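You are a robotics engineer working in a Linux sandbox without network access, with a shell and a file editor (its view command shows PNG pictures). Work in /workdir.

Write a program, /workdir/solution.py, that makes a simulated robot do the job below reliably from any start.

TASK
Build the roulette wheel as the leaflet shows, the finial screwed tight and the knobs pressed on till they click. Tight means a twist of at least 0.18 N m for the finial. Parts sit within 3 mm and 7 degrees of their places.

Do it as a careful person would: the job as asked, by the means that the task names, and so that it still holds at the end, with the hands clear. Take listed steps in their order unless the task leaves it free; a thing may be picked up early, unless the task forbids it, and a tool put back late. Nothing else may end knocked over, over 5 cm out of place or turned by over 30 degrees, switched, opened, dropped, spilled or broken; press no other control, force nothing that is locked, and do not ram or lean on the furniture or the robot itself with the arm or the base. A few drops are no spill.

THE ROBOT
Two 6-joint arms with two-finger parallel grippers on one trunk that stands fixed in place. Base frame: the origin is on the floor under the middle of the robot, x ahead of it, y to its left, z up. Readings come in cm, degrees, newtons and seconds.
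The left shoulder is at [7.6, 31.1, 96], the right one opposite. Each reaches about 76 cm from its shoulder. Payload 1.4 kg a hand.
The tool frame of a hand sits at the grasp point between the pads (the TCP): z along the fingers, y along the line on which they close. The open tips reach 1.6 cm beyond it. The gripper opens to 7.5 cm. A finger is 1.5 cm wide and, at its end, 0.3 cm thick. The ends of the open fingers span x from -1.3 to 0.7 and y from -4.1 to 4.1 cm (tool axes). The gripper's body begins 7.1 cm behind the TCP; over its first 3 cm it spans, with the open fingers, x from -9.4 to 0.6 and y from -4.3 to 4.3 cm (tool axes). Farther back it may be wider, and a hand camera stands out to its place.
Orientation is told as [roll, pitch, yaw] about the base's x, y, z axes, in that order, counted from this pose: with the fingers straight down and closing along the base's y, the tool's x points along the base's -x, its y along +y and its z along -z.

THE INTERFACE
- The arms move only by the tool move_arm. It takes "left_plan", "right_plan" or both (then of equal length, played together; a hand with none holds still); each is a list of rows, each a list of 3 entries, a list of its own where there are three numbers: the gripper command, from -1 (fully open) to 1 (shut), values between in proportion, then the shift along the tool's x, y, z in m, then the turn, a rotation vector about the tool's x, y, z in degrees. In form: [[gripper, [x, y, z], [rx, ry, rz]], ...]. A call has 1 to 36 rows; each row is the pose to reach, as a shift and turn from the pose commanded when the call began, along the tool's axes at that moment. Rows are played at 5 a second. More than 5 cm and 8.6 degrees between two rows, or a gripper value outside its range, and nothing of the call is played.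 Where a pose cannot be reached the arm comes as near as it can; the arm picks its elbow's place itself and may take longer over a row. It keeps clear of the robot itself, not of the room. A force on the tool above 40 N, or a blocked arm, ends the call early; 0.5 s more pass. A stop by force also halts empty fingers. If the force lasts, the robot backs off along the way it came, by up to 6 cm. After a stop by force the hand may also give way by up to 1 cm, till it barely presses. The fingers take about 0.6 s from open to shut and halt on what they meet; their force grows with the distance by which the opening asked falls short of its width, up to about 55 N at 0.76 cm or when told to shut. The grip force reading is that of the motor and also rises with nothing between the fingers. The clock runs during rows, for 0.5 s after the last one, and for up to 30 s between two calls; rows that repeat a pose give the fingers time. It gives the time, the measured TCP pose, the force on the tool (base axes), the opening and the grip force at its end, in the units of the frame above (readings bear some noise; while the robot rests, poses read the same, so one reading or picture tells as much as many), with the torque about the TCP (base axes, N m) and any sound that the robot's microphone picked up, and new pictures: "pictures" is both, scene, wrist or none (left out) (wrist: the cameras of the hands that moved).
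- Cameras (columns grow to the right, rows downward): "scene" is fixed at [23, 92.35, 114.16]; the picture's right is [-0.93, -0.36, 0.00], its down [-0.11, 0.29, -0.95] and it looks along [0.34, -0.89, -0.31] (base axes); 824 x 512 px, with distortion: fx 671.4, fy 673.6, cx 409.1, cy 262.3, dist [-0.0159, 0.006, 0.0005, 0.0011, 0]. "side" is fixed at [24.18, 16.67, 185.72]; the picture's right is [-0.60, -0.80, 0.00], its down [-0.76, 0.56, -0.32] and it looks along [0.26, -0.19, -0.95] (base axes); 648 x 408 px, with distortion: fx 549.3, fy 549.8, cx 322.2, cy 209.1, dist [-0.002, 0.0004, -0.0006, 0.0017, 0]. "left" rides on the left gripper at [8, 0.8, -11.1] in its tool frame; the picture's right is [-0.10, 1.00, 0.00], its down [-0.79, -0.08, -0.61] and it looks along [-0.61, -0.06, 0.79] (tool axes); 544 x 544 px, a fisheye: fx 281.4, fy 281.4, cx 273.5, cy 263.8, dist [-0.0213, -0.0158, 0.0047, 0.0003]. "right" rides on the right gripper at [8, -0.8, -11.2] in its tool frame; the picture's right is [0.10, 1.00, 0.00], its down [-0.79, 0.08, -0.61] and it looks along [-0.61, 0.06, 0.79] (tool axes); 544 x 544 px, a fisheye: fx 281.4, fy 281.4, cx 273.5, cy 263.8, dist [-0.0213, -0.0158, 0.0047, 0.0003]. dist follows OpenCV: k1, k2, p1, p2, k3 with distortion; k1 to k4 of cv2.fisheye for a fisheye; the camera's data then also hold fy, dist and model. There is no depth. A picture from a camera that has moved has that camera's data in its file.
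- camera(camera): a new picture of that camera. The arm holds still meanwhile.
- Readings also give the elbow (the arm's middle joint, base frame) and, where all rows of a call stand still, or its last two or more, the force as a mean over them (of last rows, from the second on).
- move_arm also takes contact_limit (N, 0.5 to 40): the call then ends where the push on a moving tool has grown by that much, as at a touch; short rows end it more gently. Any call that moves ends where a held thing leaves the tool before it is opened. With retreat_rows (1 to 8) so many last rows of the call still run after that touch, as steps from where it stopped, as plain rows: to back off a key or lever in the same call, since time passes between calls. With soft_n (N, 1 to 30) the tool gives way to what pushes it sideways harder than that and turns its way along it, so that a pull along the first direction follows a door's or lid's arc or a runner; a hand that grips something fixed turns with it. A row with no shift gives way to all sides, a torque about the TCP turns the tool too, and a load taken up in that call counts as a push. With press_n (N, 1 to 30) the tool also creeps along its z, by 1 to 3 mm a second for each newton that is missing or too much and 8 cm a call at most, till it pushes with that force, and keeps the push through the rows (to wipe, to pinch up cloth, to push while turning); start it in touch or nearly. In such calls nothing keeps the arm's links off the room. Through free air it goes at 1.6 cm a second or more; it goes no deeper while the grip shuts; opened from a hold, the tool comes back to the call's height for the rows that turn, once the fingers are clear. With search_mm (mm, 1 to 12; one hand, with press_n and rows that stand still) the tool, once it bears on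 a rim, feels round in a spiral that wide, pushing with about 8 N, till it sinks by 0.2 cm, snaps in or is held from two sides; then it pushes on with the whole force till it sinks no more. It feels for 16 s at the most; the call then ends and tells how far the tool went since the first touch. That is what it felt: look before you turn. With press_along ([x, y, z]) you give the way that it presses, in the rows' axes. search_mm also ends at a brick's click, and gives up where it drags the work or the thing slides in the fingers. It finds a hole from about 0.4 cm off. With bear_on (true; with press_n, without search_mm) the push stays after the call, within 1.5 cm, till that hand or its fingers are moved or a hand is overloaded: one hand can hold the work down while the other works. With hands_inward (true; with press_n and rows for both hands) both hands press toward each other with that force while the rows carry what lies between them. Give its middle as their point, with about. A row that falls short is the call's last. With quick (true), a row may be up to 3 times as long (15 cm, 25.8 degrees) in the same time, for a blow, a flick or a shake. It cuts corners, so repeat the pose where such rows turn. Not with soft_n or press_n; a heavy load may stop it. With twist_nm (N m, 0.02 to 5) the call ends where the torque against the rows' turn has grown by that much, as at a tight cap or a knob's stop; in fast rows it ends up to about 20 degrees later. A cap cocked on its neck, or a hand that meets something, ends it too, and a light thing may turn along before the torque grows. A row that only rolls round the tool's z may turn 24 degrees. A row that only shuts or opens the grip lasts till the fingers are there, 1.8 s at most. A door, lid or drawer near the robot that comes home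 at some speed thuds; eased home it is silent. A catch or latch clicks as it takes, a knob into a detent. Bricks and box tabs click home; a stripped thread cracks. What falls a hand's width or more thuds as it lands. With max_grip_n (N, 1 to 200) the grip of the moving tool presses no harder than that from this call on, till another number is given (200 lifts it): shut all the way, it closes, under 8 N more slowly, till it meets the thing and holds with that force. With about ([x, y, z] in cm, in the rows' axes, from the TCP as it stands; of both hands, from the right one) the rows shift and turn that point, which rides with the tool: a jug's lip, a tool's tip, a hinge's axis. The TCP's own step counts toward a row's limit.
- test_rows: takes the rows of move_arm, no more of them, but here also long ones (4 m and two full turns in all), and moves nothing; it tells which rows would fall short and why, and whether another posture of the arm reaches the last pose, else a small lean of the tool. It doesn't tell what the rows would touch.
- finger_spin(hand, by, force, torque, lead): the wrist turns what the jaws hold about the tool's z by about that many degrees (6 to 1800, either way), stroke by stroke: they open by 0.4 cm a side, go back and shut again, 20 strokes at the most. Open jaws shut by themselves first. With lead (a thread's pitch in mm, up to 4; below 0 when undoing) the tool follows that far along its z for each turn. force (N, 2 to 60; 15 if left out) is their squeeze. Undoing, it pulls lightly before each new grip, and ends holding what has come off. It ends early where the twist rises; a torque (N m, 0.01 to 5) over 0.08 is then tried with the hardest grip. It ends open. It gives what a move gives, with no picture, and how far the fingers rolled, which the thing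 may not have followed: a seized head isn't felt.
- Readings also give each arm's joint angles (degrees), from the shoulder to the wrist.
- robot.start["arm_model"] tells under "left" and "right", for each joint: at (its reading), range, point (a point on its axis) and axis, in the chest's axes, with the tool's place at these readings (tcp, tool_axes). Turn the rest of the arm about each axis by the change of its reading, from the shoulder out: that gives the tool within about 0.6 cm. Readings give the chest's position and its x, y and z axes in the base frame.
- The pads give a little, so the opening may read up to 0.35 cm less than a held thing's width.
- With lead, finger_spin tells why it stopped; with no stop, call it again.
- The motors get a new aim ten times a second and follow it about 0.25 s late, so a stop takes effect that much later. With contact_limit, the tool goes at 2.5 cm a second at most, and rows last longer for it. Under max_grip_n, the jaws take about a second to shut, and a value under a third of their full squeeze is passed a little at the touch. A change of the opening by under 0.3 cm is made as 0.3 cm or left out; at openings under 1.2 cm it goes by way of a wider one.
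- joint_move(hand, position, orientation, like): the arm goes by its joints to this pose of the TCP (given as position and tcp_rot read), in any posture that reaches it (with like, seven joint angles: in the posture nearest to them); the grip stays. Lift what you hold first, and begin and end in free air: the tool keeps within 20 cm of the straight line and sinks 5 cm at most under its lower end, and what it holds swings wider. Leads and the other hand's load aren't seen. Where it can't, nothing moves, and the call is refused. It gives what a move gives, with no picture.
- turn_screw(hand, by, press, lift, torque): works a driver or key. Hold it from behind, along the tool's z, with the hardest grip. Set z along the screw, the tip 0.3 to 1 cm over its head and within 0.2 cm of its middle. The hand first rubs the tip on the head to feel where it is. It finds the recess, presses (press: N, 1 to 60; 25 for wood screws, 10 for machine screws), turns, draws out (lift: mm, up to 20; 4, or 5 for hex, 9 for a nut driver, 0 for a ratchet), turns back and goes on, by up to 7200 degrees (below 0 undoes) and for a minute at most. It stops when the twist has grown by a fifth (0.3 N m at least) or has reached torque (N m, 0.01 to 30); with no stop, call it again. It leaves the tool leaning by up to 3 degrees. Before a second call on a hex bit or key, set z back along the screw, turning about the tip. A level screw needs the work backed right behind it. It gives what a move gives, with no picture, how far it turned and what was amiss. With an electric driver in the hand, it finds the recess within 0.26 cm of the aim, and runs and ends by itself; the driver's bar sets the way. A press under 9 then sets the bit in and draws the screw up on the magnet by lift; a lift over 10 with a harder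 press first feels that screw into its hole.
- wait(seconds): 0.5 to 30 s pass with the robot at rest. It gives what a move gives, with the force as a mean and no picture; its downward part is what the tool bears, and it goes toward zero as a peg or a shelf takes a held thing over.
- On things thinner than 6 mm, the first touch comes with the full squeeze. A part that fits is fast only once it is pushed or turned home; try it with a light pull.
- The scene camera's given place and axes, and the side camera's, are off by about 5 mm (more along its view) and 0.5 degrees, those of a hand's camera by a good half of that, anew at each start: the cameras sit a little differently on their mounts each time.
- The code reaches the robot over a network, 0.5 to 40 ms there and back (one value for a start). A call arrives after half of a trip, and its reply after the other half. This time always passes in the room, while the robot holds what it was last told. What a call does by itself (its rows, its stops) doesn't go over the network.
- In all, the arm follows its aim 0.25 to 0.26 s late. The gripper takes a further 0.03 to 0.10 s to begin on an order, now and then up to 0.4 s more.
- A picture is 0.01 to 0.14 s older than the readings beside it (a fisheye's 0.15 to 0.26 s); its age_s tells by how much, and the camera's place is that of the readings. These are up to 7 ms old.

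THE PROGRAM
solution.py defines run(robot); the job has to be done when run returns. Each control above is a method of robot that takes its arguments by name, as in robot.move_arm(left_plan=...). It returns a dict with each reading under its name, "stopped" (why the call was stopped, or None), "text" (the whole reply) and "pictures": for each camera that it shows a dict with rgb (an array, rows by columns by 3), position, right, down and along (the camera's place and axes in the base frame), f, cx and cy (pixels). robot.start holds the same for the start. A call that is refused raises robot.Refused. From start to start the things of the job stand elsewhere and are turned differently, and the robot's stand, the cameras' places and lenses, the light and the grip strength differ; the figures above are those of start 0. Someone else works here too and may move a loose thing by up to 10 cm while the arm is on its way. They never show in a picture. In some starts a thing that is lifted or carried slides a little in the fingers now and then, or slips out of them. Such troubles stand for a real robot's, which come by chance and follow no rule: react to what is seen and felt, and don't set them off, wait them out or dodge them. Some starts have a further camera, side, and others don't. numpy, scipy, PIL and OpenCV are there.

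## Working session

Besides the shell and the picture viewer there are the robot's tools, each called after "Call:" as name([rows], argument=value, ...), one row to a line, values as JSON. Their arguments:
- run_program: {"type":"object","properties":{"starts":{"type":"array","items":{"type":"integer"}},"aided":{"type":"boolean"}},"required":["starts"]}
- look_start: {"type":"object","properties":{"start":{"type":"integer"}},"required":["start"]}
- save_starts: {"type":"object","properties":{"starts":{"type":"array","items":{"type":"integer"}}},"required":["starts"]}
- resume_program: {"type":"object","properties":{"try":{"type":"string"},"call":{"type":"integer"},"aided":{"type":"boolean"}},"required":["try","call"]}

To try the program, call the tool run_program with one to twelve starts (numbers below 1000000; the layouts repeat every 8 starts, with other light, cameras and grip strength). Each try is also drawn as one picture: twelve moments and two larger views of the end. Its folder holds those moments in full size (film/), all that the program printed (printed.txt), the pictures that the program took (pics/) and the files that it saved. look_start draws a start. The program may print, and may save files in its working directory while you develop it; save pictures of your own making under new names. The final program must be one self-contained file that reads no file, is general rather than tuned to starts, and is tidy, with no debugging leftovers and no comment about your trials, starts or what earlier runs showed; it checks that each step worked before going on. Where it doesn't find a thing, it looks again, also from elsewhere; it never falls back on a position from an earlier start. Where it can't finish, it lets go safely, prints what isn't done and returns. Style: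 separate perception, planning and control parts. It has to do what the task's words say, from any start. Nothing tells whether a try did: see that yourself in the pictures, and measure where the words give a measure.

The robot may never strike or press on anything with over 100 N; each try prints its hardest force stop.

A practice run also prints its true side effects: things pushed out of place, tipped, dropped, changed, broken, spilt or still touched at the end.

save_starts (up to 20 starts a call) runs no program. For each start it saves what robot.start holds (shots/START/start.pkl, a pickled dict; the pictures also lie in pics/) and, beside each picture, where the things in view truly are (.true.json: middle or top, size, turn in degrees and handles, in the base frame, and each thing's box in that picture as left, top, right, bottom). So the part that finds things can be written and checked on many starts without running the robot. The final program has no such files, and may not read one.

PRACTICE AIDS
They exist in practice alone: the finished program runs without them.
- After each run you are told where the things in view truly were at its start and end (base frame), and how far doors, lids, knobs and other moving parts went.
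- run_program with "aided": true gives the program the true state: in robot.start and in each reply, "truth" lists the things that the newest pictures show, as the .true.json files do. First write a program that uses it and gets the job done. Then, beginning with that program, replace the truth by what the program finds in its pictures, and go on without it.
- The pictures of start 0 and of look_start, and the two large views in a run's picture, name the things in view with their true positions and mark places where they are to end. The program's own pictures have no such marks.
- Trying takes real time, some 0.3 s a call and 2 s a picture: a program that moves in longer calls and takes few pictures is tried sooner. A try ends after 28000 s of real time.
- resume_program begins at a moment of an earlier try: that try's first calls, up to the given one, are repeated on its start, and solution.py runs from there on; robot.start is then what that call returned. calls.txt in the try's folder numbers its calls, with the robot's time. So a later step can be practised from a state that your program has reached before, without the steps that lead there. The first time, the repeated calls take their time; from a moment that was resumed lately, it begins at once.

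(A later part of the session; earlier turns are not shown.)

```bash
cd /workdir; cat src/00_head* src/10_geometry* src/20_models*
```

```text
"""Builds the roulette wheel with two arms, guided by the hand cameras.

Lengths are in cm and angles in radians; a pose is a 4 x 4 matrix in the base frame.
The file has five parts: geometry, models, perception, planning and control.
"""
import itertools
import math
from contextlib import suppress
from dataclasses import dataclass, field
from functools import cached_property, lru_cache

import cv2
import numpy as np
from scipy.optimize import linear_sum_assignment
from scipy.spatial import ConvexHull
from scipy.spatial.transform import Rotation

DEG = math.pi / 180
SIDES = ("left", "right")
UP = np.array([0.0, 0.0, 1.0])


class Trouble(Exception):
    """A step cannot be done as things stand."""
# ======================================================================================
# Geometry
# ======================================================================================

def rot_x(angle):
    c, s = math.cos(angle), math.sin(angle)
    return np.array([[1, 0, 0], [0, c, -s], [0, s, c]])


def rot_y(angle):
    c, s = math.cos(angle), math.sin(angle)
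    return np.array([[c, 0, s], [0, 1, 0], [-s, 0, c]])


def rot_z(angle):
    c, s = math.cos(angle), math.sin(angle)
    return np.array([[c, -s, 0], [s, c, 0], [0, 0, 1]])


def rotation(vector):
    return cv2.Rodrigues(np.asarray(vector, float))[0]


def rotation_vector(matrix):
    cosine = (np.trace(matrix) - 1) / 2
    if cosine < -0.9:
        return Rotation.from_matrix(matrix).as_rotvec()
    axis = np.array([matrix[2, 1] - matrix[1, 2], matrix[0, 2] - matrix[2, 0], matrix[1, 0] - matrix[0, 1]]) / 2
    sine = math.sqrt(axis @ axis)
    return axis * (math.atan2(sine, cosine) / sine) if sine > 1e-12 else axis


def frame(place=(0, 0, 0), axes=None):
    pose = np.eye(4)
    pose[:3, 3] = place
    if axes is not None:
        pose[:3, :3] = axes
    return pose


def upright(place, yaw=0.0):
    return frame(place, rot_z(yaw))


def inverse(pose):
    return frame(-pose[:3, 3] @ pose[:3, :3], pose[:3, :3].T)


def carry(pose, points):
    """Takes points from the pose's own axes to the outer ones."""
    return np.asarray(points) @ pose[:3, :3].T + pose[:3, 3]


def localise(pose, points):
    """Takes points from the outer axes to the pose's own."""
    return (np.asarray(points) - pose[:3, 3]) @ pose[:3, :3]


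def nudged(pose, step):
    """Shifts a pose by step[:3] and turns it about its origin by step[3:], in the outer axes."""
    return frame(pose[:3, 3] + step[:3], rotation(step[3:]) @ pose[:3, :3])


def step_between(start, end):
    return np.concatenate([end[:3, 3] - start[:3, 3], rotation_vector(end[:3, :3] @ start[:3, :3].T)])


def shifted(pose, shift):
    return frame(pose[:3, 3] + shift, pose[:3, :3])


def raised(pose, height):
    return shifted(pose, height * UP)


def swung(pose, centre, angle):
    """Turns a pose about the vertical through a point."""
    return upright(centre, angle) @ shifted(pose, -np.asarray(centre))


def yaw_of(pose):
    return math.atan2(pose[1, 0] - pose[0, 1], pose[0, 0] + pose[1, 1])


def tilt_of(pose):
    return math.acos(min(1.0, max(-1.0, pose[2, 2])))


def wrapped(angle, period=2 * math.pi):
    return (angle + period / 2) % period - period / 2


def heading(vector):
    return math.atan2(vector[1], vector[0])


def direction(angle):
    return np.array([math.cos(angle), math.sin(angle), 0.0])


def length(vector):
    return float(np.linalg.norm(vector))


def unit(vectors):
    return vectors / (np.linalg.norm(vectors, axis=-1, keepdims=True) + 1e-12)


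def apart(first, second):
    """The level distance between two poses."""
    return length(first[:2, 3] - second[:2, 3])


def spread(shift, height, tilt, yaw):
    """The covariance of a pose that is known to within these amounts."""
    return np.diag(np.square([shift, shift, height, tilt, tilt, yaw]))


def spread_in(axes, deviations):
    """The covariance of a pose from its six deviations along and about the given axes."""
    both = np.kron(np.eye(2), axes)
    return both @ np.diag(np.square(deviations)) @ both.T


# ---- solids --------------------------------------------------------------------------
# A solid tells how far points are from it and which lines of sight it cuts, and it gives
# the edges seen from an eye as rows of (point, tangent, colour step across the edge).
# Its lumps are sets of points whose hulls together make up its silhouette, less what
# shows through both ends of its bore.

ANY_STEP = (0, 0, 0)


def edge_rows(points, tangents, step=ANY_STEP):
    rows = np.empty((len(points), 9))
    rows[:, :3], rows[:, 3:6], rows[:, 6:] = points, tangents, step
    return rows


def line_edge(start, end, spacing, step=ANY_STEP):
    start, end = np.asarray(start, float), np.asarray(end, float)
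    count = max(1, round(length(end - start) / spacing) - 1)
    along = np.arange(1, count + 1)[:, None] / (count + 1)
    return edge_rows(start + along * (end - start), unit(end - start), step)


def ring_edge(radius, height, spacing, step=ANY_STEP):
    angles = np.linspace(0, 2 * math.pi, int(np.clip(2 * math.pi * radius / spacing, 8, 140)), endpoint=False)
    c, s = np.cos(angles), np.sin(angles)
    return edge_rows(np.c_[radius * c, radius * s, height + 0 * c], np.c_[-s, c, 0 * c], step)


class Lathe:
    """A solid of revolution. Its outline of (radius, height) runs outward along the bottom.

    rings are the corners of the outline that show as edges, limbs those that show only against
    the background, and flanks the stretches that do so.
    """

    def __init__(self, outline, rings=(), flanks=(), limbs=()):
        self.outline = np.array(outline, float)
        self.rings, self.flanks, self.limbs = rings, flanks, limbs
        self.radius, self.top = self.outline.max(axis=0)
        self.bottom = self.outline[:, 1].min()
        self.cell = 0.02 if self.radius < 4 else 0.04
        self.corners = np.vstack([ring_edge(radius, height, 1.5)[:, :3] for radius, height in self.outline])
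        self.lumps = [np.vstack([ring_edge(radius, height, 0.3 + radius / 8)[:, :3] for radius, height in pair])
                      for pair in zip(self.outline, self.outline[1:]) if pair[1][1] > pair[0][1]]
        self.bore = [ring_edge(radius, height, 0.2)[:, :3] for radius, height in self.outline[[0, -1]] if radius]

    @cached_property
    def grid(self):
        corners = np.round(((self.outline - (0, self.bottom - 1)) / self.cell) * 16).astype(np.int32)
        solid = np.zeros(corners.max(axis=0)[::-1] // 16 + round(1 / self.cell), np.uint8)
        cv2.fillPoly(solid, [corners], 1, shift=4)
        outside, inside = (cv2.distanceTransform(part, cv2.DIST_L2, 0) for part in (1 - solid, solid))
        return (outside - np.maximum(inside - 1, 0)) * self.cell

    def distance(self, points):
        rows, columns = self.grid.shape
        column = np.hypot(points[..., 0], points[..., 1]) / self.cell
        row = (points[..., 2] - self.bottom + 1) / self.cell
        near_column, near_row = np.minimum(column, columns - 1), np.clip(row, 0, rows - 1)
        near = self.grid[(near_row + 0.5).astype(int), (near_column + 0.5).astype(int)]
        beyond = np.hypot(column - near_column, row - near_row) * self.cell
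        return np.where(beyond > 0, np.maximum(np.hypot(near, beyond), beyond + 0.98), near)

    def cuts(self, points, eye, margin):
        rays = eye - points
        far = np.linalg.norm(rays, axis=1)
        rays /= far[:, None]
        half = (self.top - self.bottom) / 2
        offset = points - (0, 0, self.bottom + half)
        middle = -(offset * rays).sum(axis=1)
        chord = np.sqrt(np.maximum(middle ** 2 - (offset ** 2).sum(axis=1) + self.radius ** 2 + half ** 2 + 0.3, 0))
        travelled, far = np.maximum(middle - chord, 0.12), np.minimum(far, middle + chord)
        cut = np.zeros(len(points), bool)
        live = np.flatnonzero(travelled < far)
        for _ in range(40):
            if not len(live):
                break
            free = self.distance(points[live] + travelled[live, None] * rays[live]) - margin
            cut[live] = free < 0
            travelled[live] += np.maximum(free, 0.1)
            live = live[(free >= 0) & (travelled[live] < far[live])]
        return cut

    def edges(self, eye, spacing):
        found = [ring_edge(*self.outline[index], spacing) for index in self.rings]
        for index in self.limbs:
            rows = ring_edge(*self.outline[index], spacing)
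            out = unit(rows[:, :2]) @ eye[:2] - self.outline[index, 0]
            facing = [rise * out > run * (eye[2] - rows[:, 2])
                      for run, rise in np.diff(self.outline[index - 1:index + 2], axis=0)]
            found.append(rows[facing[0] != facing[1]])
        for index in self.flanks:
            (low_r, low_z), (high_r, high_z) = self.outline[index:index + 2]
            cosine = (low_r + (high_r - low_r) * (eye[2] - low_z) / (high_z - low_z)) / (length(eye[:2]) + 1e-9)
            if abs(cosine) < 0.9:
                for side in (-1, 1):
                    out = direction(heading(eye) + side * math.acos(cosine))
                    found.append(line_edge(low_r * out + low_z * UP, high_r * out + high_z * UP, spacing))
        return found


class Convex:
    """The hull of some corners; lines are the pairs of corners that show as edges."""

    def __init__(self, corners, lines=()):
        self.corners, self.lines = np.array(corners, float), lines
        self.planes = np.unique(ConvexHull(self.corners).equations.round(6), axis=0)
        self.box, self.lumps, self.bore = (self.corners.min(axis=0), self.corners.max(axis=0)), [self.corners], []

    def distance(self, points):
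        beyond = np.linalg.norm(points - np.clip(points, *self.box), axis=-1)
        faces = (points @ self.planes[:, :3].T + self.planes[:, 3]).max(axis=-1)
        return np.where(faces > 0, np.maximum(faces, beyond), faces)

    def cuts(self, points, eye, margin):
        here = points @ self.planes[:, :3].T + self.planes[:, 3] - margin
        there = self.planes[:, :3] @ eye + self.planes[:, 3] - margin
        crossing = here / (here - there + 1e-12)
        enter = np.where(here > 0, np.where(there > 0, np.inf, crossing), 0).max(axis=1)
        leave = np.where((here <= 0) & (there > 0), crossing, 1).min(axis=1)
        return enter < leave

    def edges(self, eye, spacing):
        return [line_edge(self.corners[a], self.corners[b], spacing) for a, b in self.lines]


def box(xs, ys, zs, lines=()):
    return Convex(list(itertools.product(xs, ys, zs)), lines)


class Shape:
    """A thing made of placed solids; marks(spacing) gives further edges on its surface."""

    def __init__(self, solids, marks=None):
        self.solids = [item if isinstance(item, tuple) else (item, np.eye(4)) for item in solids]
        self.marks = marks
        self.corners = np.vstack([carry(place, solid.corners) for solid, place in self.solids])
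        self.lumps = [carry(place, lump) for solid, place in self.solids for lump in solid.lumps]
        self.bore = self.solids[0][0].bore
        self.extent = np.linalg.norm(self.corners, axis=1).max()

    def distance(self, points):
        return np.min([solid.distance(localise(place, points)) for solid, place in self.solids], axis=0)

    def cuts(self, points, eye, margin):
        return np.any([solid.cuts(localise(place, points), localise(place, eye), margin)
                       for solid, place in self.solids], axis=0)

    def edges(self, eye, spacing):
        """The edges that the shape itself does not hide from the eye."""
        found = list(self.marks(spacing)) if self.marks else []
        for solid, place in self.solids:
            for rows in solid.edges(localise(place, eye), spacing):
                found.append(edge_rows(carry(place, rows[:, :3]), rows[:, 3:6] @ place[:3, :3].T, rows[:, 6:]))
        rows = np.vstack(found)
        return rows[~self.cuts(rows[:, :3], eye, -0.015)]
# ======================================================================================
# Models of the parts and of the robot. A part's origin is the middle of its underside.
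# ======================================================================================

SLOT_RADIUS, SLOT_HEIGHT = 11.0, 3.93
SLOTS = [upright(SLOT_RADIUS * direction(k * 45 * DEG) + SLOT_HEIGHT * UP, (45 * k + 90 * (1 - k % 2)) * DEG)
         for k in range(8)]
DEFLECTOR_SEATS = tuple(raised(slot, -0.93) for slot in SLOTS)
PINS = [4.55 * direction(k * 90 * DEG) for k in range(4)]


def rectangle_edges(place, half_length, half_width, spacing, step=ANY_STEP):
    corners = carry(place, np.array([[1, 1, 0], [-1, 1, 0], [-1, -1, 0], [1, -1, 0]]) * (half_length, half_width, 0))
    return [line_edge(a, b, spacing, step) for a, b in zip(corners, np.roll(corners, -1, axis=0))]


def bowl_rings(spacing):
    return [ring_edge(9.37, 3.58, spacing, (1, 0, 0.5)), ring_edge(12.66, 4.03, spacing, (-1, 0, -1)),
            ring_edge(14.18, 5.71, 2 * spacing, (1, 0, 1)), ring_edge(14.71, 5.71, 2 * spacing, (-1, 0, -1))]


def bowl_slots(spacing):
    return [edge for slot in SLOTS for edge in
            rectangle_edges(raised(slot, 0.04), 0.6, 0.3, min(spacing, 0.2), (1, 0, 0))
            + rectangle_edges(raised(slot, 0.04), 0.95, 0.61, min(spacing, 0.3))]


BOWL_BODY = Lathe([(0, 0), (15.15, 0), (15.15, 5.3), (14.8, 5.65), (14.0, 5.65), (12.7, 3.98), (9.4, 3.54),
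                   (9.4, 1.1), (0.6, 1.1), (0.6, 4.0), (0.4, 4.3), (0, 4.3)])
BOWL = Shape([BOWL_BODY], bowl_rings)

DEFLECTOR = Shape([
    Convex([(x, y, z) for z in (0.89, 1.57) for x, y in
            ((1.3, 0), (0.45, 0.6), (-0.45, 0.6), (-1.3, 0), (-0.45, -0.6), (0.45, -0.6))]
           + [(0.4, 0, 1.95), (-0.4, 0, 1.95)],
           [(6, 7), (7, 8), (8, 9), (9, 10), (10, 11), (11, 6), (12, 13), (12, 6), (12, 7), (12, 11),
            (13, 8), (13, 9), (13, 10)]),
    box((-0.55, 0.55), (-0.25, 0.25), (0, 0.9))])

BEARING = Shape([Lathe([(0.64, 0), (1.6, 0), (1.6, 1.0), (0.64, 1.0)], rings=(1, 2, 3), flanks=(1,))],
                lambda spacing: [ring_edge(1.35, 1.01, spacing, (0, 0, 1)), ring_edge(0.94, 1.01, spacing, (0, 0, -1))])

ROTOR = Shape([Lathe([(0, 0), (9.05, 0), (9.05, 1.3), (5.48, 1.52), (1.53, 2.58), (1.53, 4.37), (0.35, 4.37),
                      (0.35, 9.15), (0.39, 9.15), (0.39, 9.97), (0.28, 10.1), (0, 10.1)],
                     rings=(2, 4, 5, 10), flanks=(4, 6, 8))],
              lambda spacing: [ring_edge(5.48, 1.53, spacing, (-1, 0, -1))])

TURRET = Shape([Lathe([(0.42, 0), (1.6, 0), (1.6, 0.35), (1.18, 0.66), (0.96, 2.8), (1.2, 3.0), (1.2, 3.4), (0.42, 3.4)],
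                      rings=(1, 2, 3, 6, 7), flanks=(3, 5))])

CROSS = Shape([Lathe([(0.51, 0), (1.2, 0), (1.2, 1.17), (0.51, 1.17)], rings=(1, 2, 3), flanks=(1,))]
              + [(solid, upright(pin, heading(pin))) for pin in PINS for solid in (
                  box((-3.4, -0.55), (-0.265, 0.265), (0.03, 0.49), [(1, 5), (3, 7), (0, 4), (2, 6)]),
                  Lathe([(0, 0), (0.565, 0), (0.565, 0.5), (0.21, 0.5), (0.21, 1.33), (0, 1.33)],
                        rings=(1, 2, 4), flanks=(3,)))])

FINIAL = Shape([Lathe([(0, 0), (1.3, 0), (1.3, 1.36), (0.3, 2.15), (0.57, 2.76), (0.18, 3.4), (0, 3.4)],
                      rings=(1, 2, 5), flanks=(1, 2, 4), limbs=(4,))])

KNOB = Shape([Lathe([(0, 0), (0.745, 0), (0.75, 1.11), (0.665, 1.5), (0.36, 1.8), (0, 1.8)],
                    rings=(1,), flanks=(1, 2, 3), limbs=(2, 3, 4))])

TRAY_HOLES = [upright((x, y, 1.0)) for x in (-6.9, -2.3, 2.3, 6.9) for y in (-2.5, 2.5)]
TRAY = Shape([box((-8.8, 8.8), (-4.2, 4.2), (0, 1.59), [(1, 3), (3, 7), (7, 5), (5, 1), (0, 2), (2, 6), (6, 4), (4, 0)])])
OVERSIZE = Shape([Lathe([(0, 0), (2.6, 0), (2.6, 3.4), (0, 3.4)])])


@lru_cache(maxsize=32)
def bowl_shapes(filled):
    """The bowl with deflectors in the numbered slots: without its rings, and with them."""
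    solids = [BOWL_BODY] + [(DEFLECTOR.solids[0][0], DEFLECTOR_SEATS[slot]) for slot in filled]
    return Shape(solids, bowl_slots), Shape(solids, lambda spacing: bowl_rings(spacing) + bowl_slots(spacing))


@dataclass(eq=False)
class Kind:
    """A kind of part, how it is gripped, and where it belongs.

    It is gripped across width, with the finger tips at tip_height over its origin; the opening
    then reads gap. grip_turns are the hand's possible yaws relative to it; a round part has none.
    Its seats count from a part of the kind base, and it first meets that part entry above them.
    """
    name: str
    shape: Shape
    width: float = 0.0
    gap: float = 0.0
    tip_height: float = 0.0
    grip_turns: tuple = ()
    base: "Kind" = None
    seats: tuple = ()
    entry: float = 0.0

    @property
    def opening(self):
        return self.width + 1.4

    @property
    def height(self):
        return self.shape.corners[:, 2].max()


def on_axis(height):
    return (upright(height * UP),)


A_BOWL, A_TRAY, A_STRANGER = Kind("bowl", BOWL), Kind("tray", TRAY), Kind("stranger", TURRET)
A_DEFLECTOR = Kind("deflector", DEFLECTOR, 1.2, 1.07, 1.07, (0, 180 * DEG), A_BOWL, DEFLECTOR_SEATS, 0.93)
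A_BEARING = Kind("bearing", BEARING, 3.2, 2.87, 0.2, (), A_BOWL, on_axis(1.0), 3.3)
A_ROTOR = Kind("rotor", ROTOR, 0.7, 0.7, 6.3, (), A_BOWL, on_axis(2.0), 2.3)
A_TURRET = Kind("turret", TURRET, 2.4, 2.06, 1.2, (), A_ROTOR, on_axis(4.4), 5.7)
A_CROSS = Kind("cross", CROSS, 2.4, 2.15, 0.25, tuple(k * DEG for k in (45, 135, 225, 315)), A_ROTOR, on_axis(7.8), 2.3)
A_FINIAL = Kind("finial", FINIAL, 2.6, 2.45, 0.3, (), A_ROTOR, on_axis(9.7), 0.4)
A_KNOB = Kind("knob", KNOB, 1.5, 1.39, 0.3, (), A_CROSS, tuple(upright(pin + 0.5 * UP) for pin in PINS), 0.83)
LEAFLET_ORDER = (A_DEFLECTOR, A_BEARING, A_ROTOR, A_TURRET, A_CROSS, A_FINIAL, A_KNOB)
SMALL_KINDS = (A_BEARING, A_TURRET, A_FINIAL, A_KNOB)

FINIAL_TIGHT, THREAD_PITCH = 9.0, 0.125
ROTOR_PIVOT, ROTOR_PLAY = 1.6, 4.4 * DEG


@dataclass(eq=False)
class Thing:
    """A thing, or a seat for one. Its place counts from the thing that it is on, if any."""
    kind: Kind
    place: np.ndarray
    on: "Thing" = None

    @property
    def pose(self):
        return self.place if self.on is None else self.on.pose @ self.place

    @property
    def point(self):
        return self.pose[:3, 3]

    @property
    def root(self):
        return self if self.on is None else self.on.root

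    def found_at(self, pose):
        """Takes over a measured pose; what the thing is on shifts with it."""
        self.root.place = shifted(self.root.place, pose[:3, 3] - self.point)
        self.place = swung(self.place, self.place[:3, 3], yaw_of(pose) - yaw_of(self.pose))


# ---- the hand, in the tool's axes ------------------------------------------------------

OPEN, FINGER_FRONT, FINGER_TIP = 7.5, 0.55, 1.65
FINGER_BACK = [(0.334, 1.37), (0.555, 0.17), (0.73, -0.93), (1.027, -1.73), (1.53, -2.93), (2.19, -4.53)]


def finger_slant(z):
    return -0.58 - 0.89 * (FINGER_TIP - z)


def finger_piece(side, sections):
    return Convex([(x, side * y, z) for z, thickness in sections
                   for x in (FINGER_FRONT, finger_slant(z)) for y in (0.03, 0.03 + thickness)])


FINGER_PIECES = [(side, finger_piece(side, sections)) for side in (-1, 1)
                 for sections in ([(FINGER_TIP, 0.3), (-0.8, 0.735)], [(-0.8, 0.735), (-6.5, 3.0)])]


def fingers(gap):
    return Shape([(piece, frame((0, side * gap / 2, 0))) for side, piece in FINGER_PIECES])


class FingerLines:
    """The outline of the open fingers as their own camera sees it."""

    def __init__(self, gap):
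        self.gap = gap

    def edges(self, eye, spacing):
        found = []
        for side in (-1, 1):
            back = [(FINGER_FRONT + 0.02, y, z) for y, z in FINGER_BACK]
            lines = [(a, b, spacing) for a, b in zip(back, back[1:])]
            lines += [((-1.24, 0.06, 1.27), (-3.36, 0.06, -1.83), spacing),
                      ((FINGER_FRONT, 0.06, 0.9), (FINGER_FRONT, 0.06, -4.1), spacing),
                      ((FINGER_FRONT, 0.08, FINGER_TIP), (FINGER_FRONT, 0.28, FINGER_TIP), 0.05)]
            for *ends, pace in lines:
                found.append(line_edge(*(np.add(ends, (0, self.gap / 2, 0)) * (1, side, 1)), pace))
        return np.vstack(found)


@lru_cache(maxsize=64)
def hand_balls(gap):
    """Balls (x, y, z, radius) that cover the hand, its camera and the camera's bracket."""
    balls = [(x, side * (gap / 2 + y), z, 0.03 + 0.06 * (FINGER_TIP - z))
             for thickness, z in [(0.3, FINGER_TIP), (0.43, 0.9), *FINGER_BACK[1:], (2.15, -6.5)]
             for x in np.linspace(finger_slant(z), FINGER_FRONT, 3 if z > -2 else 5)
             for y in ((0.1, thickness) if z > -1 else (thickness,)) for side in (-1, 1)]
    balls += [(x, y, -8.6, 2.0) for x in (-8.2, -5.6, -3.0, -0.6) for y in (-3.0, 0, 3.0)]
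    balls += [(8, y, -11.1, 1.9) for y in (-0.8, 0.8)]
    return np.array(balls + [(5, 0, -13, 2), (1.5, 0, -14, 2), (-4.4, 0, -12, 3.6), (-4.4, 0, -16.6, 4.2)])


# ---- the arm ---------------------------------------------------------------------------

UPPER_ARM, FOREARM, WRIST_LINK = 26.4, np.array([24.5, 0.0, 6.0]), 7.4
SHOULDER_OUT, HAND_OFFSET = 2.0, np.array([4.4, 0.0, 16.63])
FLANGE_TO_TOOL = np.array([[0.0, 0, 1], [0, 1, 0], [-1, 0, 0]])
HAND_DOWN = np.diag([-1.0, 1, -1])
JOINT_LOW = np.array([-140, -86, -70, -86, -86, -116]) * DEG
JOINT_HIGH = np.array([140, 116, 83, 86, 86, 116]) * DEG
STIFFNESS, MOST_GIVE = np.array([80, 80, 80, 10, 10, 10.0]), 8.0
PLATE = Shape([box((-8, 16), (-42, 42), (79, 85.2))])


def hand_axes(yaw, lean=0.0):
    """Fingers down and closing across the yaw, their tips leaning out along it."""
    return rot_z(yaw) @ rot_y(-lean) @ HAND_DOWN


def arm_points(base, joints):
    """The shoulder, elbow, pitch joint and wrist, and the tool's axes."""
    swing = rot_z(joints[0])
    shoulder = base + swing[:, 0] * SHOULDER_OUT
    elbow = shoulder + swing @ rot_y(joints[1])[:, 2] * UPPER_ARM
    pitch = elbow + swing @ rot_y(joints[1] + joints[2]) @ FOREARM
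    axes = swing @ rot_y(joints[1] + joints[2] + joints[3])
    wrist = pitch + axes[:, 0] * WRIST_LINK
    return shoulder, elbow, pitch, wrist, axes @ rot_z(joints[4]) @ rot_x(joints[5]) @ FLANGE_TO_TOOL


def tool_pose(base, joints):
    *_, wrist, axes = arm_points(base, joints)
    return frame(wrist + axes @ HAND_OFFSET, axes)


def joints_for(base, pose):
    """The joint angles, elbow up, that put the tool at a pose; None if it is too far."""
    wrist = pose[:3, 3] - pose[:3, :3] @ HAND_OFFSET - base
    swing = heading(wrist)
    axes = rot_z(-swing) @ pose[:3, :3] @ FLANGE_TO_TOOL.T
    pitch = math.atan2(-axes[2, 0], axes[0, 0])
    out = math.hypot(wrist[0], wrist[1]) - SHOULDER_OUT - WRIST_LINK * math.cos(pitch)
    up = wrist[2] + WRIST_LINK * math.sin(pitch)
    forearm = math.hypot(FOREARM[0], FOREARM[2])
    cosine = (out ** 2 + up ** 2 - UPPER_ARM ** 2 - forearm ** 2) / (2 * UPPER_ARM * forearm)
    if abs(cosine) > 1:
        return None
    bend = math.acos(cosine)
    shoulder = math.atan2(out, up) - math.atan2(forearm * math.sin(bend), UPPER_ARM + forearm * cosine)
    elbow = bend - math.atan2(FOREARM[0], FOREARM[2])
    return np.array([swing, shoulder, elbow, pitch - shoulder - elbow,
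                     math.asin(min(1.0, max(-1.0, axes[1, 0]))), math.atan2(-axes[1, 2], axes[1, 1])])


def arm_balls(base, joints):
    """Balls that cover the forearm and the wrist with its motor."""
    _, elbow, pitch, wrist, _ = arm_points(base, joints)
    outward = (rot_z(joints[0]) @ rot_y(joints[1:4].sum()))[:, 2]
    centres = [*np.linspace(elbow, pitch, 6), wrist + 3.5 * outward, wrist + 7 * outward]
    return np.c_[centres, [4.5] * 6 + [4, 4]]
```

```bash
cd /workdir; cat src/37_table* src/39_world*
```

```text
# ---- what lies on the table ----------------------------------------------------------

def cloth_colour(views, bowl):
    """The hue of the table top, taken from round the bowl."""
    ring = carry(bowl, np.vstack([ring_edge(radius, 0, 1)[:, :3] for radius in (17, 19, 21)]))
    hues = np.vstack([sample(view.hues, view.project(ring)[None])[0][view.shows(ring, [(BOWL, bowl, 1.0)]), :2]
                      for view in views])
    some = hues[::1 + len(hues) // 600]
    near = np.linalg.norm(hues[:, None] - some, axis=2) < 0.08
    return hues[near[:, near.sum(axis=0).argmax()]].mean(axis=0)


def silhouette(view, shape, pose):
    """The mask of a shape in a view, and the pixel of the mask's corner."""
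    lumps = [view.project(carry(pose, lump)) for lump in shape.lumps]
    corner = np.floor(np.min([lump.min(axis=0) for lump in lumps], axis=0)).astype(int)
    size = np.ceil(np.max([lump.max(axis=0) for lump in lumps], axis=0)).astype(int) - corner + 1

    def hull(pixels):
        points = cv2.convexHull(np.round((pixels - corner + 0.25) * 32).astype(np.int32))
        return cv2.fillConvexPoly(np.zeros(size[::-1] * 2, np.uint8), points, 1, shift=4)

    mask = np.max([hull(lump) for lump in lumps], axis=0)
    if shape.bore:
        mask -= np.min([mask] + [hull(view.project(carry(pose, end))) for end in shape.bore], axis=0)
    return cv2.resize(mask.astype(np.float32), size, interpolation=cv2.INTER_AREA), corner


def cover(view, shape, pose, play=0.0):
    """Lays a silhouette, with some play, on what is not table.

    Gives the area in cm2 that this explains, less the table it would hide, and its share of the silhouette.
    """
    mask, corner = silhouette(view, shape, pose)
    scale = view.focal[0] / length(view.eye - pose[:3, 3])
    reach = round(play * scale)
    size = np.add(mask.shape[::-1], 2 * reach)
    patch = cv2.getRectSubPix(view.oddness.astype(np.float32), size, corner - reach + (size - 1) / 2)
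    gain = float(cv2.matchTemplate(2 * patch - 1, mask, cv2.TM_CCORR).max())
    return gain / scale ** 2, gain / mask.sum()


class TableMap:
    """The table from above, as most views agree on it."""

    PACE, CORNER, SIZE = 0.25, np.array([14.0, -84.0]), (304, 672)

    def __init__(self, views, height, blockers):
        self.views, self.height = views, height
        self.points = self.place(np.dstack(np.meshgrid(*map(np.arange, self.SIZE))))
        layers = np.array([self._layer(view, blockers) for view in views])
        count = np.isfinite(layers).sum(axis=0)
        self.seen = count > 0
        self.odd = np.take_along_axis(np.sort(layers, axis=0), (0.4 * count).astype(int)[None], 0)[0]
        self.odd[~self.seen] = 0.5
        self.bare = self.odd < 0.4
        wide = cv2.morphologyEx(self.bare.astype(np.uint8), cv2.MORPH_OPEN, disc(2.5 / self.PACE))
        _, labels, stats, _ = cv2.connectedComponentsWithStats(wide)
        areas = stats[1:, cv2.CC_STAT_AREA]
        top = np.zeros_like(wide)
        if len(areas):
            large = np.isin(labels, 1 + np.flatnonzero(areas > 0.15 * areas.max())).astype(np.uint8)
            cv2.fillConvexPoly(top, cv2.convexHull(cv2.findNonZero(large)), 1)
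        self.top = top > 0

    def place(self, cells):
        level = self.CORNER + self.PACE * np.asarray(cells)
        return np.concatenate([level, np.full_like(level[..., :1], self.height)], axis=-1)

    def _layer(self, view, blockers):
        points = self.points + 0.5 * UP
        coarse = points[2::4, 2::4]
        seen = np.linalg.norm(coarse - view.eye, axis=2) < 62
        seen[seen] = view.shows(coarse[seen], blockers)
        seen = cv2.resize(seen.astype(np.uint8), self.SIZE, interpolation=cv2.INTER_NEAREST) > 0
        return np.where(seen, sample(view.oddness, view.project(points), cv2.INTER_LINEAR), np.inf)

    def under(self, shape, pose, margin):
        """The cells below a shape."""
        mask = np.zeros(self.SIZE[::-1], np.uint8)
        for lump in shape.lumps:
            cells = (carry(pose, lump)[:, :2] - self.CORNER) / self.PACE
            cv2.fillConvexPoly(mask, cv2.convexHull(np.round(cells).astype(np.int32)), 1)
        return cv2.dilate(mask, disc(margin / self.PACE)) > 0

    def best_fit(self, shape, yaws, taken):
        """Where the footprint of a large shape fits best; gives the pose and how well, up to 1."""
        signs = np.where(taken, 0, 2 * self.odd - 1).astype(np.float32)
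        middle, half = self.points[100, 100], round((shape.extent + 3) / self.PACE)
        best = (None, -np.inf)
        for yaw in yaws:
            inner, edge, outer = (self.under(shape, upright(middle, yaw), margin)[100 - half:101 + half, 100 - half:101 + half]
                                  for margin in (0, 0.5, 1.75))
            kernel = inner / inner.sum() - (outer & ~edge) / (outer & ~edge).sum()
            fit = np.where(self.top, cv2.filter2D(signs, -1, kernel.astype(np.float32)) / 2, -1)
            at = np.unravel_index(fit.argmax(), fit.shape)
            if fit[at] > best[1]:
                best = (upright(self.points[at], yaw), float(fit[at]))
        return best

    def spots(self, taken):
        """The middles of small patches that have bare table round them, the most marked first."""
        known = self.seen & ~taken
        marked = cv2.GaussianBlur(np.where(known, self.odd, 0).astype(np.float32), (0, 0), 0.6 / self.PACE)
        ring = disc(3.5 / self.PACE) - np.pad(disc(2.5 / self.PACE), round(1 / self.PACE))
        bare, total = (cv2.filter2D(cells.astype(np.float32), -1, ring) for cells in (known & self.bare, known))
        peaks = (marked >= cv2.dilate(marked, disc(1.3 / self.PACE))) & (marked > 0.3) & (bare > 0.55 * total + 10)
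        peaks &= cv2.dilate(self.top.astype(np.uint8), disc(1 / self.PACE)) > 0
        return self.points[peaks][np.argsort(-marked[peaks])]

    def screens(self, taken, centre):
        """Large things other than the parts, such as the leaflet, as tall shapes that lean away from a centre."""
        odd = cv2.morphologyEx((self.top & ~self.bare & ~taken).astype(np.uint8), cv2.MORPH_OPEN, disc(3 / self.PACE))
        count, labels = cv2.connectedComponents(odd)
        found = []
        for label in range(1, count):
            if (self.seen & (labels == label)).sum() * self.PACE ** 2 > 40:
                foot = self.place(cv2.convexHull(cv2.findNonZero((labels == label).astype(np.uint8)))[:, 0])
                middle = foot.mean(axis=0)
                lean = 7 * direction(heading(middle - centre)) + 26 * UP
                found.append(Thing(Kind("screen", Shape([Convex(np.vstack([foot, foot + lean]) - middle)])), frame(middle)))
        return found

    def carries(self, points):
        """Which points lie over the table top."""
        cells = np.round((points[..., :2] - self.CORNER) / self.PACE).astype(int)
        inside = np.clip(cells, 0, np.subtract(self.SIZE, 1))
        return self.top[inside[..., 1], inside[..., 0]] & (cells == inside).all(axis=-1)


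def disc(radius):
    return cv2.getStructuringElement(cv2.MORPH_ELLIPSE, (2 * round(radius) + 1,) * 2)


def as_blockers(things, margin=0.2):
    return [(thing.kind.shape, thing.pose, margin) for thing in things]


def best_views(views, point, blockers, count):
    """The nearest views that show all round a point."""
    round_about = point + np.array([[1.5, 0, 0], [-1.5, 0, 0], [0, 1.5, 0], [0, -1.5, 0], [0, 0, 3]])
    clear = [view for view in views if view.shows(round_about, blockers).sum() >= 4]
    return sorted(clear, key=lambda view: length(view.eye - point))[:count]


def placed(kind, pose, views, blockers):
    """A thing near an upright pose, placed as the views that show it best agree."""
    doubt = spread(0.5, 0.15, 0.3 * DEG, 3 * DEG)
    matches = [locate(view, kind.shape, pose, doubt, blockers) for view in best_views(views, pose[:3, 3], blockers, 4)]
    steps = [step_between(pose, match.pose) for match in matches if match.score > 0.7]
    step = np.median(steps, axis=0) if steps else np.zeros(6)
    return Thing(kind, upright(pose[:3, 3] + step[:3] * (1, 1, 0), yaw_of(pose) + step[5]))


def find_things(table, wheel, wanted):
    """What stands on the mapped table besides the wheel: the tray, the wanted kinds of parts, and screens."""
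    found = []

    def taken():
        return np.any([table.under(thing.kind.shape, thing.pose, 0.8) for thing in wheel[:1] + found], axis=0)

    for kind, yaws in ((A_ROTOR, [0]), (A_TRAY, range(0, 180, 6)), (A_CROSS, range(0, 90, 6))):
        if kind in wanted or kind is A_TRAY:
            pose, fit = table.best_fit(kind.shape, np.multiply(yaws, DEG), taken())
            note("large", kind.name, fit, pose[:2, 3])
            if fit > 0.62:
                found.append(placed(kind, pose, table.views, as_blockers(wheel + found)))
    found += table.screens(taken(), wheel[0].point)
    blockers, small = as_blockers(wheel + found), [kind for kind in wanted if kind in SMALL_KINDS]
    spots, fits = [], []
    for spot in table.spots(taken()):
        views = best_views(table.views, spot, blockers, 4)
        if views and all(length(spot - other) > 2.2 for other in spots):
            gains, shares = np.array([np.mean([cover(view, shape, upright(spot), 0.8) for view in views], axis=0)
                                      for shape in [kind.shape for kind in SMALL_KINDS] + [OVERSIZE]]).T
            note("spot", spot[:2], len(views), gains, shares)
            if shares[gains.argmax()] > 0.35 and shares[-1] < 0.45:
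                spots.append(spot)
                fits.append([max(gains[k], 0) / gains.max() + 0.5 * shares[k] for k in map(SMALL_KINDS.index, small)])
    named = dict(zip(*linear_sum_assignment(np.reshape(fits, (len(spots), len(small))), maximize=True)))
    return found + [placed(small[named[k]], upright(spot), table.views, blockers) if k in named
                    else Thing(A_STRANGER, upright(spot)) for k, spot in enumerate(spots)]
# ---- what is known, and keeping track of it ------------------------------------------

class Missing(Trouble):
    """A thing is not where it was believed to be."""

    def __init__(self, thing, *shots):
        super().__init__(f"the {thing.kind.name} is not to be found")
        self.thing, self.shots = thing, list(shots)


class World:
    """The table and the things on it. The wheel is the bowl with all that has been fitted to it."""

    def __init__(self):
        self.height, self.table = -np.inf, None
        self.bowl, self.things = None, []
        self.finial_tight = False

    @property
    def wheel(self):
        return [thing for thing in self.things if thing.root is self.bowl]

    def fitted(self, kind):
        return [thing for thing in self.wheel if thing.kind is kind]

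    def loose(self, kind):
        return [thing for thing in self.things if thing.kind is kind and thing.root is not self.bowl]

    def still_to_fit(self):
        return [kind for kind in LEAFLET_ORDER for _ in range(len(kind.seats) - len(self.fitted(kind)))]

    def is_filled(self, kind, seat):
        return any(apart(seat, thing.place) < 1 for thing in self.fitted(kind))

    def open_seats(self, kind):
        return [Thing(kind, seat, self.fitted(kind.base)[0]) for seat in kind.seats if not self.is_filled(kind, seat)]

    @property
    def filled_slots(self):
        return tuple(k for k, seat in enumerate(DEFLECTOR_SEATS) if self.is_filled(A_DEFLECTOR, seat))

    def blockers(self, thing):
        """The shapes that may hide a thing."""
        near = [other for other in self.things if other is not thing
                and length(other.point - thing.point) < other.kind.shape.extent + thing.kind.shape.extent + 8]
        if thing is self.bowl:
            near = [other for other in near if other.kind is not A_DEFLECTOR]
        return [(other.kind.shape, other.pose, -0.05 if other is thing.on else 0.03) for other in near]

    def take_stock(self, shots):
        """Maps the table anew and lists what stands on it beside the wheel."""
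        wheel, wanted = self.wheel, self.still_to_fit()
        self.table = TableMap([shot.view() for shot in shots], self.height, as_blockers(wheel, 0.5))
        found = find_things(self.table, wheel, wanted)
        trays = [thing for thing in found if thing.kind is A_TRAY and A_DEFLECTOR in wanted]
        self.things = wheel + found + [Thing(A_DEFLECTOR, hole, tray) for tray in trays for hole in TRAY_HOLES]
        note("stock", [(thing.kind.name[:3], *thing.point[:2].round(1).tolist()) for thing in found])


class Tracker:
    """The pose of a thing, made surer by every view in which it is found."""

    DRIFT = spread(0.03, 0.03, 0.1 * DEG, 0.1 * DEG)

    def __init__(self, world, thing, doubt, pose=None):
        self.world, self.thing, self.doubt = world, thing, doubt
        self.pose = thing.pose if pose is None else pose
        self.sightings = 0

    def match(self, view, blockers, yaws):
        if self.thing is self.world.bowl:
            return fit_bowl(view, self.world.filled_slots, self.pose, self.doubt, blockers)
        return locate(view, self.thing.kind.shape, self.pose, self.doubt, blockers, yaws)

    def update(self, view, yaws=(0.0,)):
        """Gives False if the thing should show in the view and does not."""
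        blockers, self.doubt = self.world.blockers(self.thing), self.doubt + self.DRIFT
        if Outline(view, self.thing.kind.shape, self.pose, blockers).share < 0.15:
            note("hidden", self.thing.kind.name)
            return True
        match = self.match(view, blockers, yaws)
        note("see", self.thing.kind.name, match.score, match.share, step_between(self.pose, match.pose) / np.repeat([1, DEG], 3))
        if match.score < 0.7:
            return False
        self.pose, self.doubt = match.pose, np.linalg.inv(np.linalg.inv(self.doubt) + match.information)
        self.sightings += 1
        return True


@dataclass
class Grip:
    """A part in a hand. taken is where in the hand it was gripped, pose where it was last seen there."""
    kind: Kind
    lean: float
    taken: np.ndarray
    pose: np.ndarray
    home: Thing
    setbacks: int = 0

    def update(self, view):
        """Looks for the part between the fingers; gives False if it is not to be seen there."""
        expected, axes = view.hand @ self.taken, view.hand[:3, :3]
        doubt = spread_in(axes, [0.1, 0.1, 0.1, 1 * DEG, 2 * DEG, 1 * DEG])
        match = locate(view, self.kind.shape, expected, doubt)
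        slid = match.score < 0.8 or length(match.pose[:3, 3] - expected[:3, 3]) > 0.15
        note("held", match.score, match.share, step_between(self.taken, inverse(view.hand) @ match.pose) / np.repeat([1, DEG], 3))
        if slid:
            doubt = spread_in(axes, [0.25, 0.05, 0.25, 1 * DEG, 6 * DEG, 1 * DEG]) + spread(0, 0.4, 0, 0)
            match = max([match] + [locate(view, self.kind.shape, nudged(expected, np.r_[0, 0, 0, turn * DEG * axes[:, 1]]), doubt)
                                   for turn in (0, -10, 10)], key=lambda match: match.score)
            note("slid", match.score, match.share, step_between(self.taken, inverse(view.hand) @ match.pose) / np.repeat([1, DEG], 3))
        if match.score < 0.65:
            return False
        self.pose = inverse(view.hand) @ match.pose
        self.taken = self.pose if slid else self.taken
        return True
```

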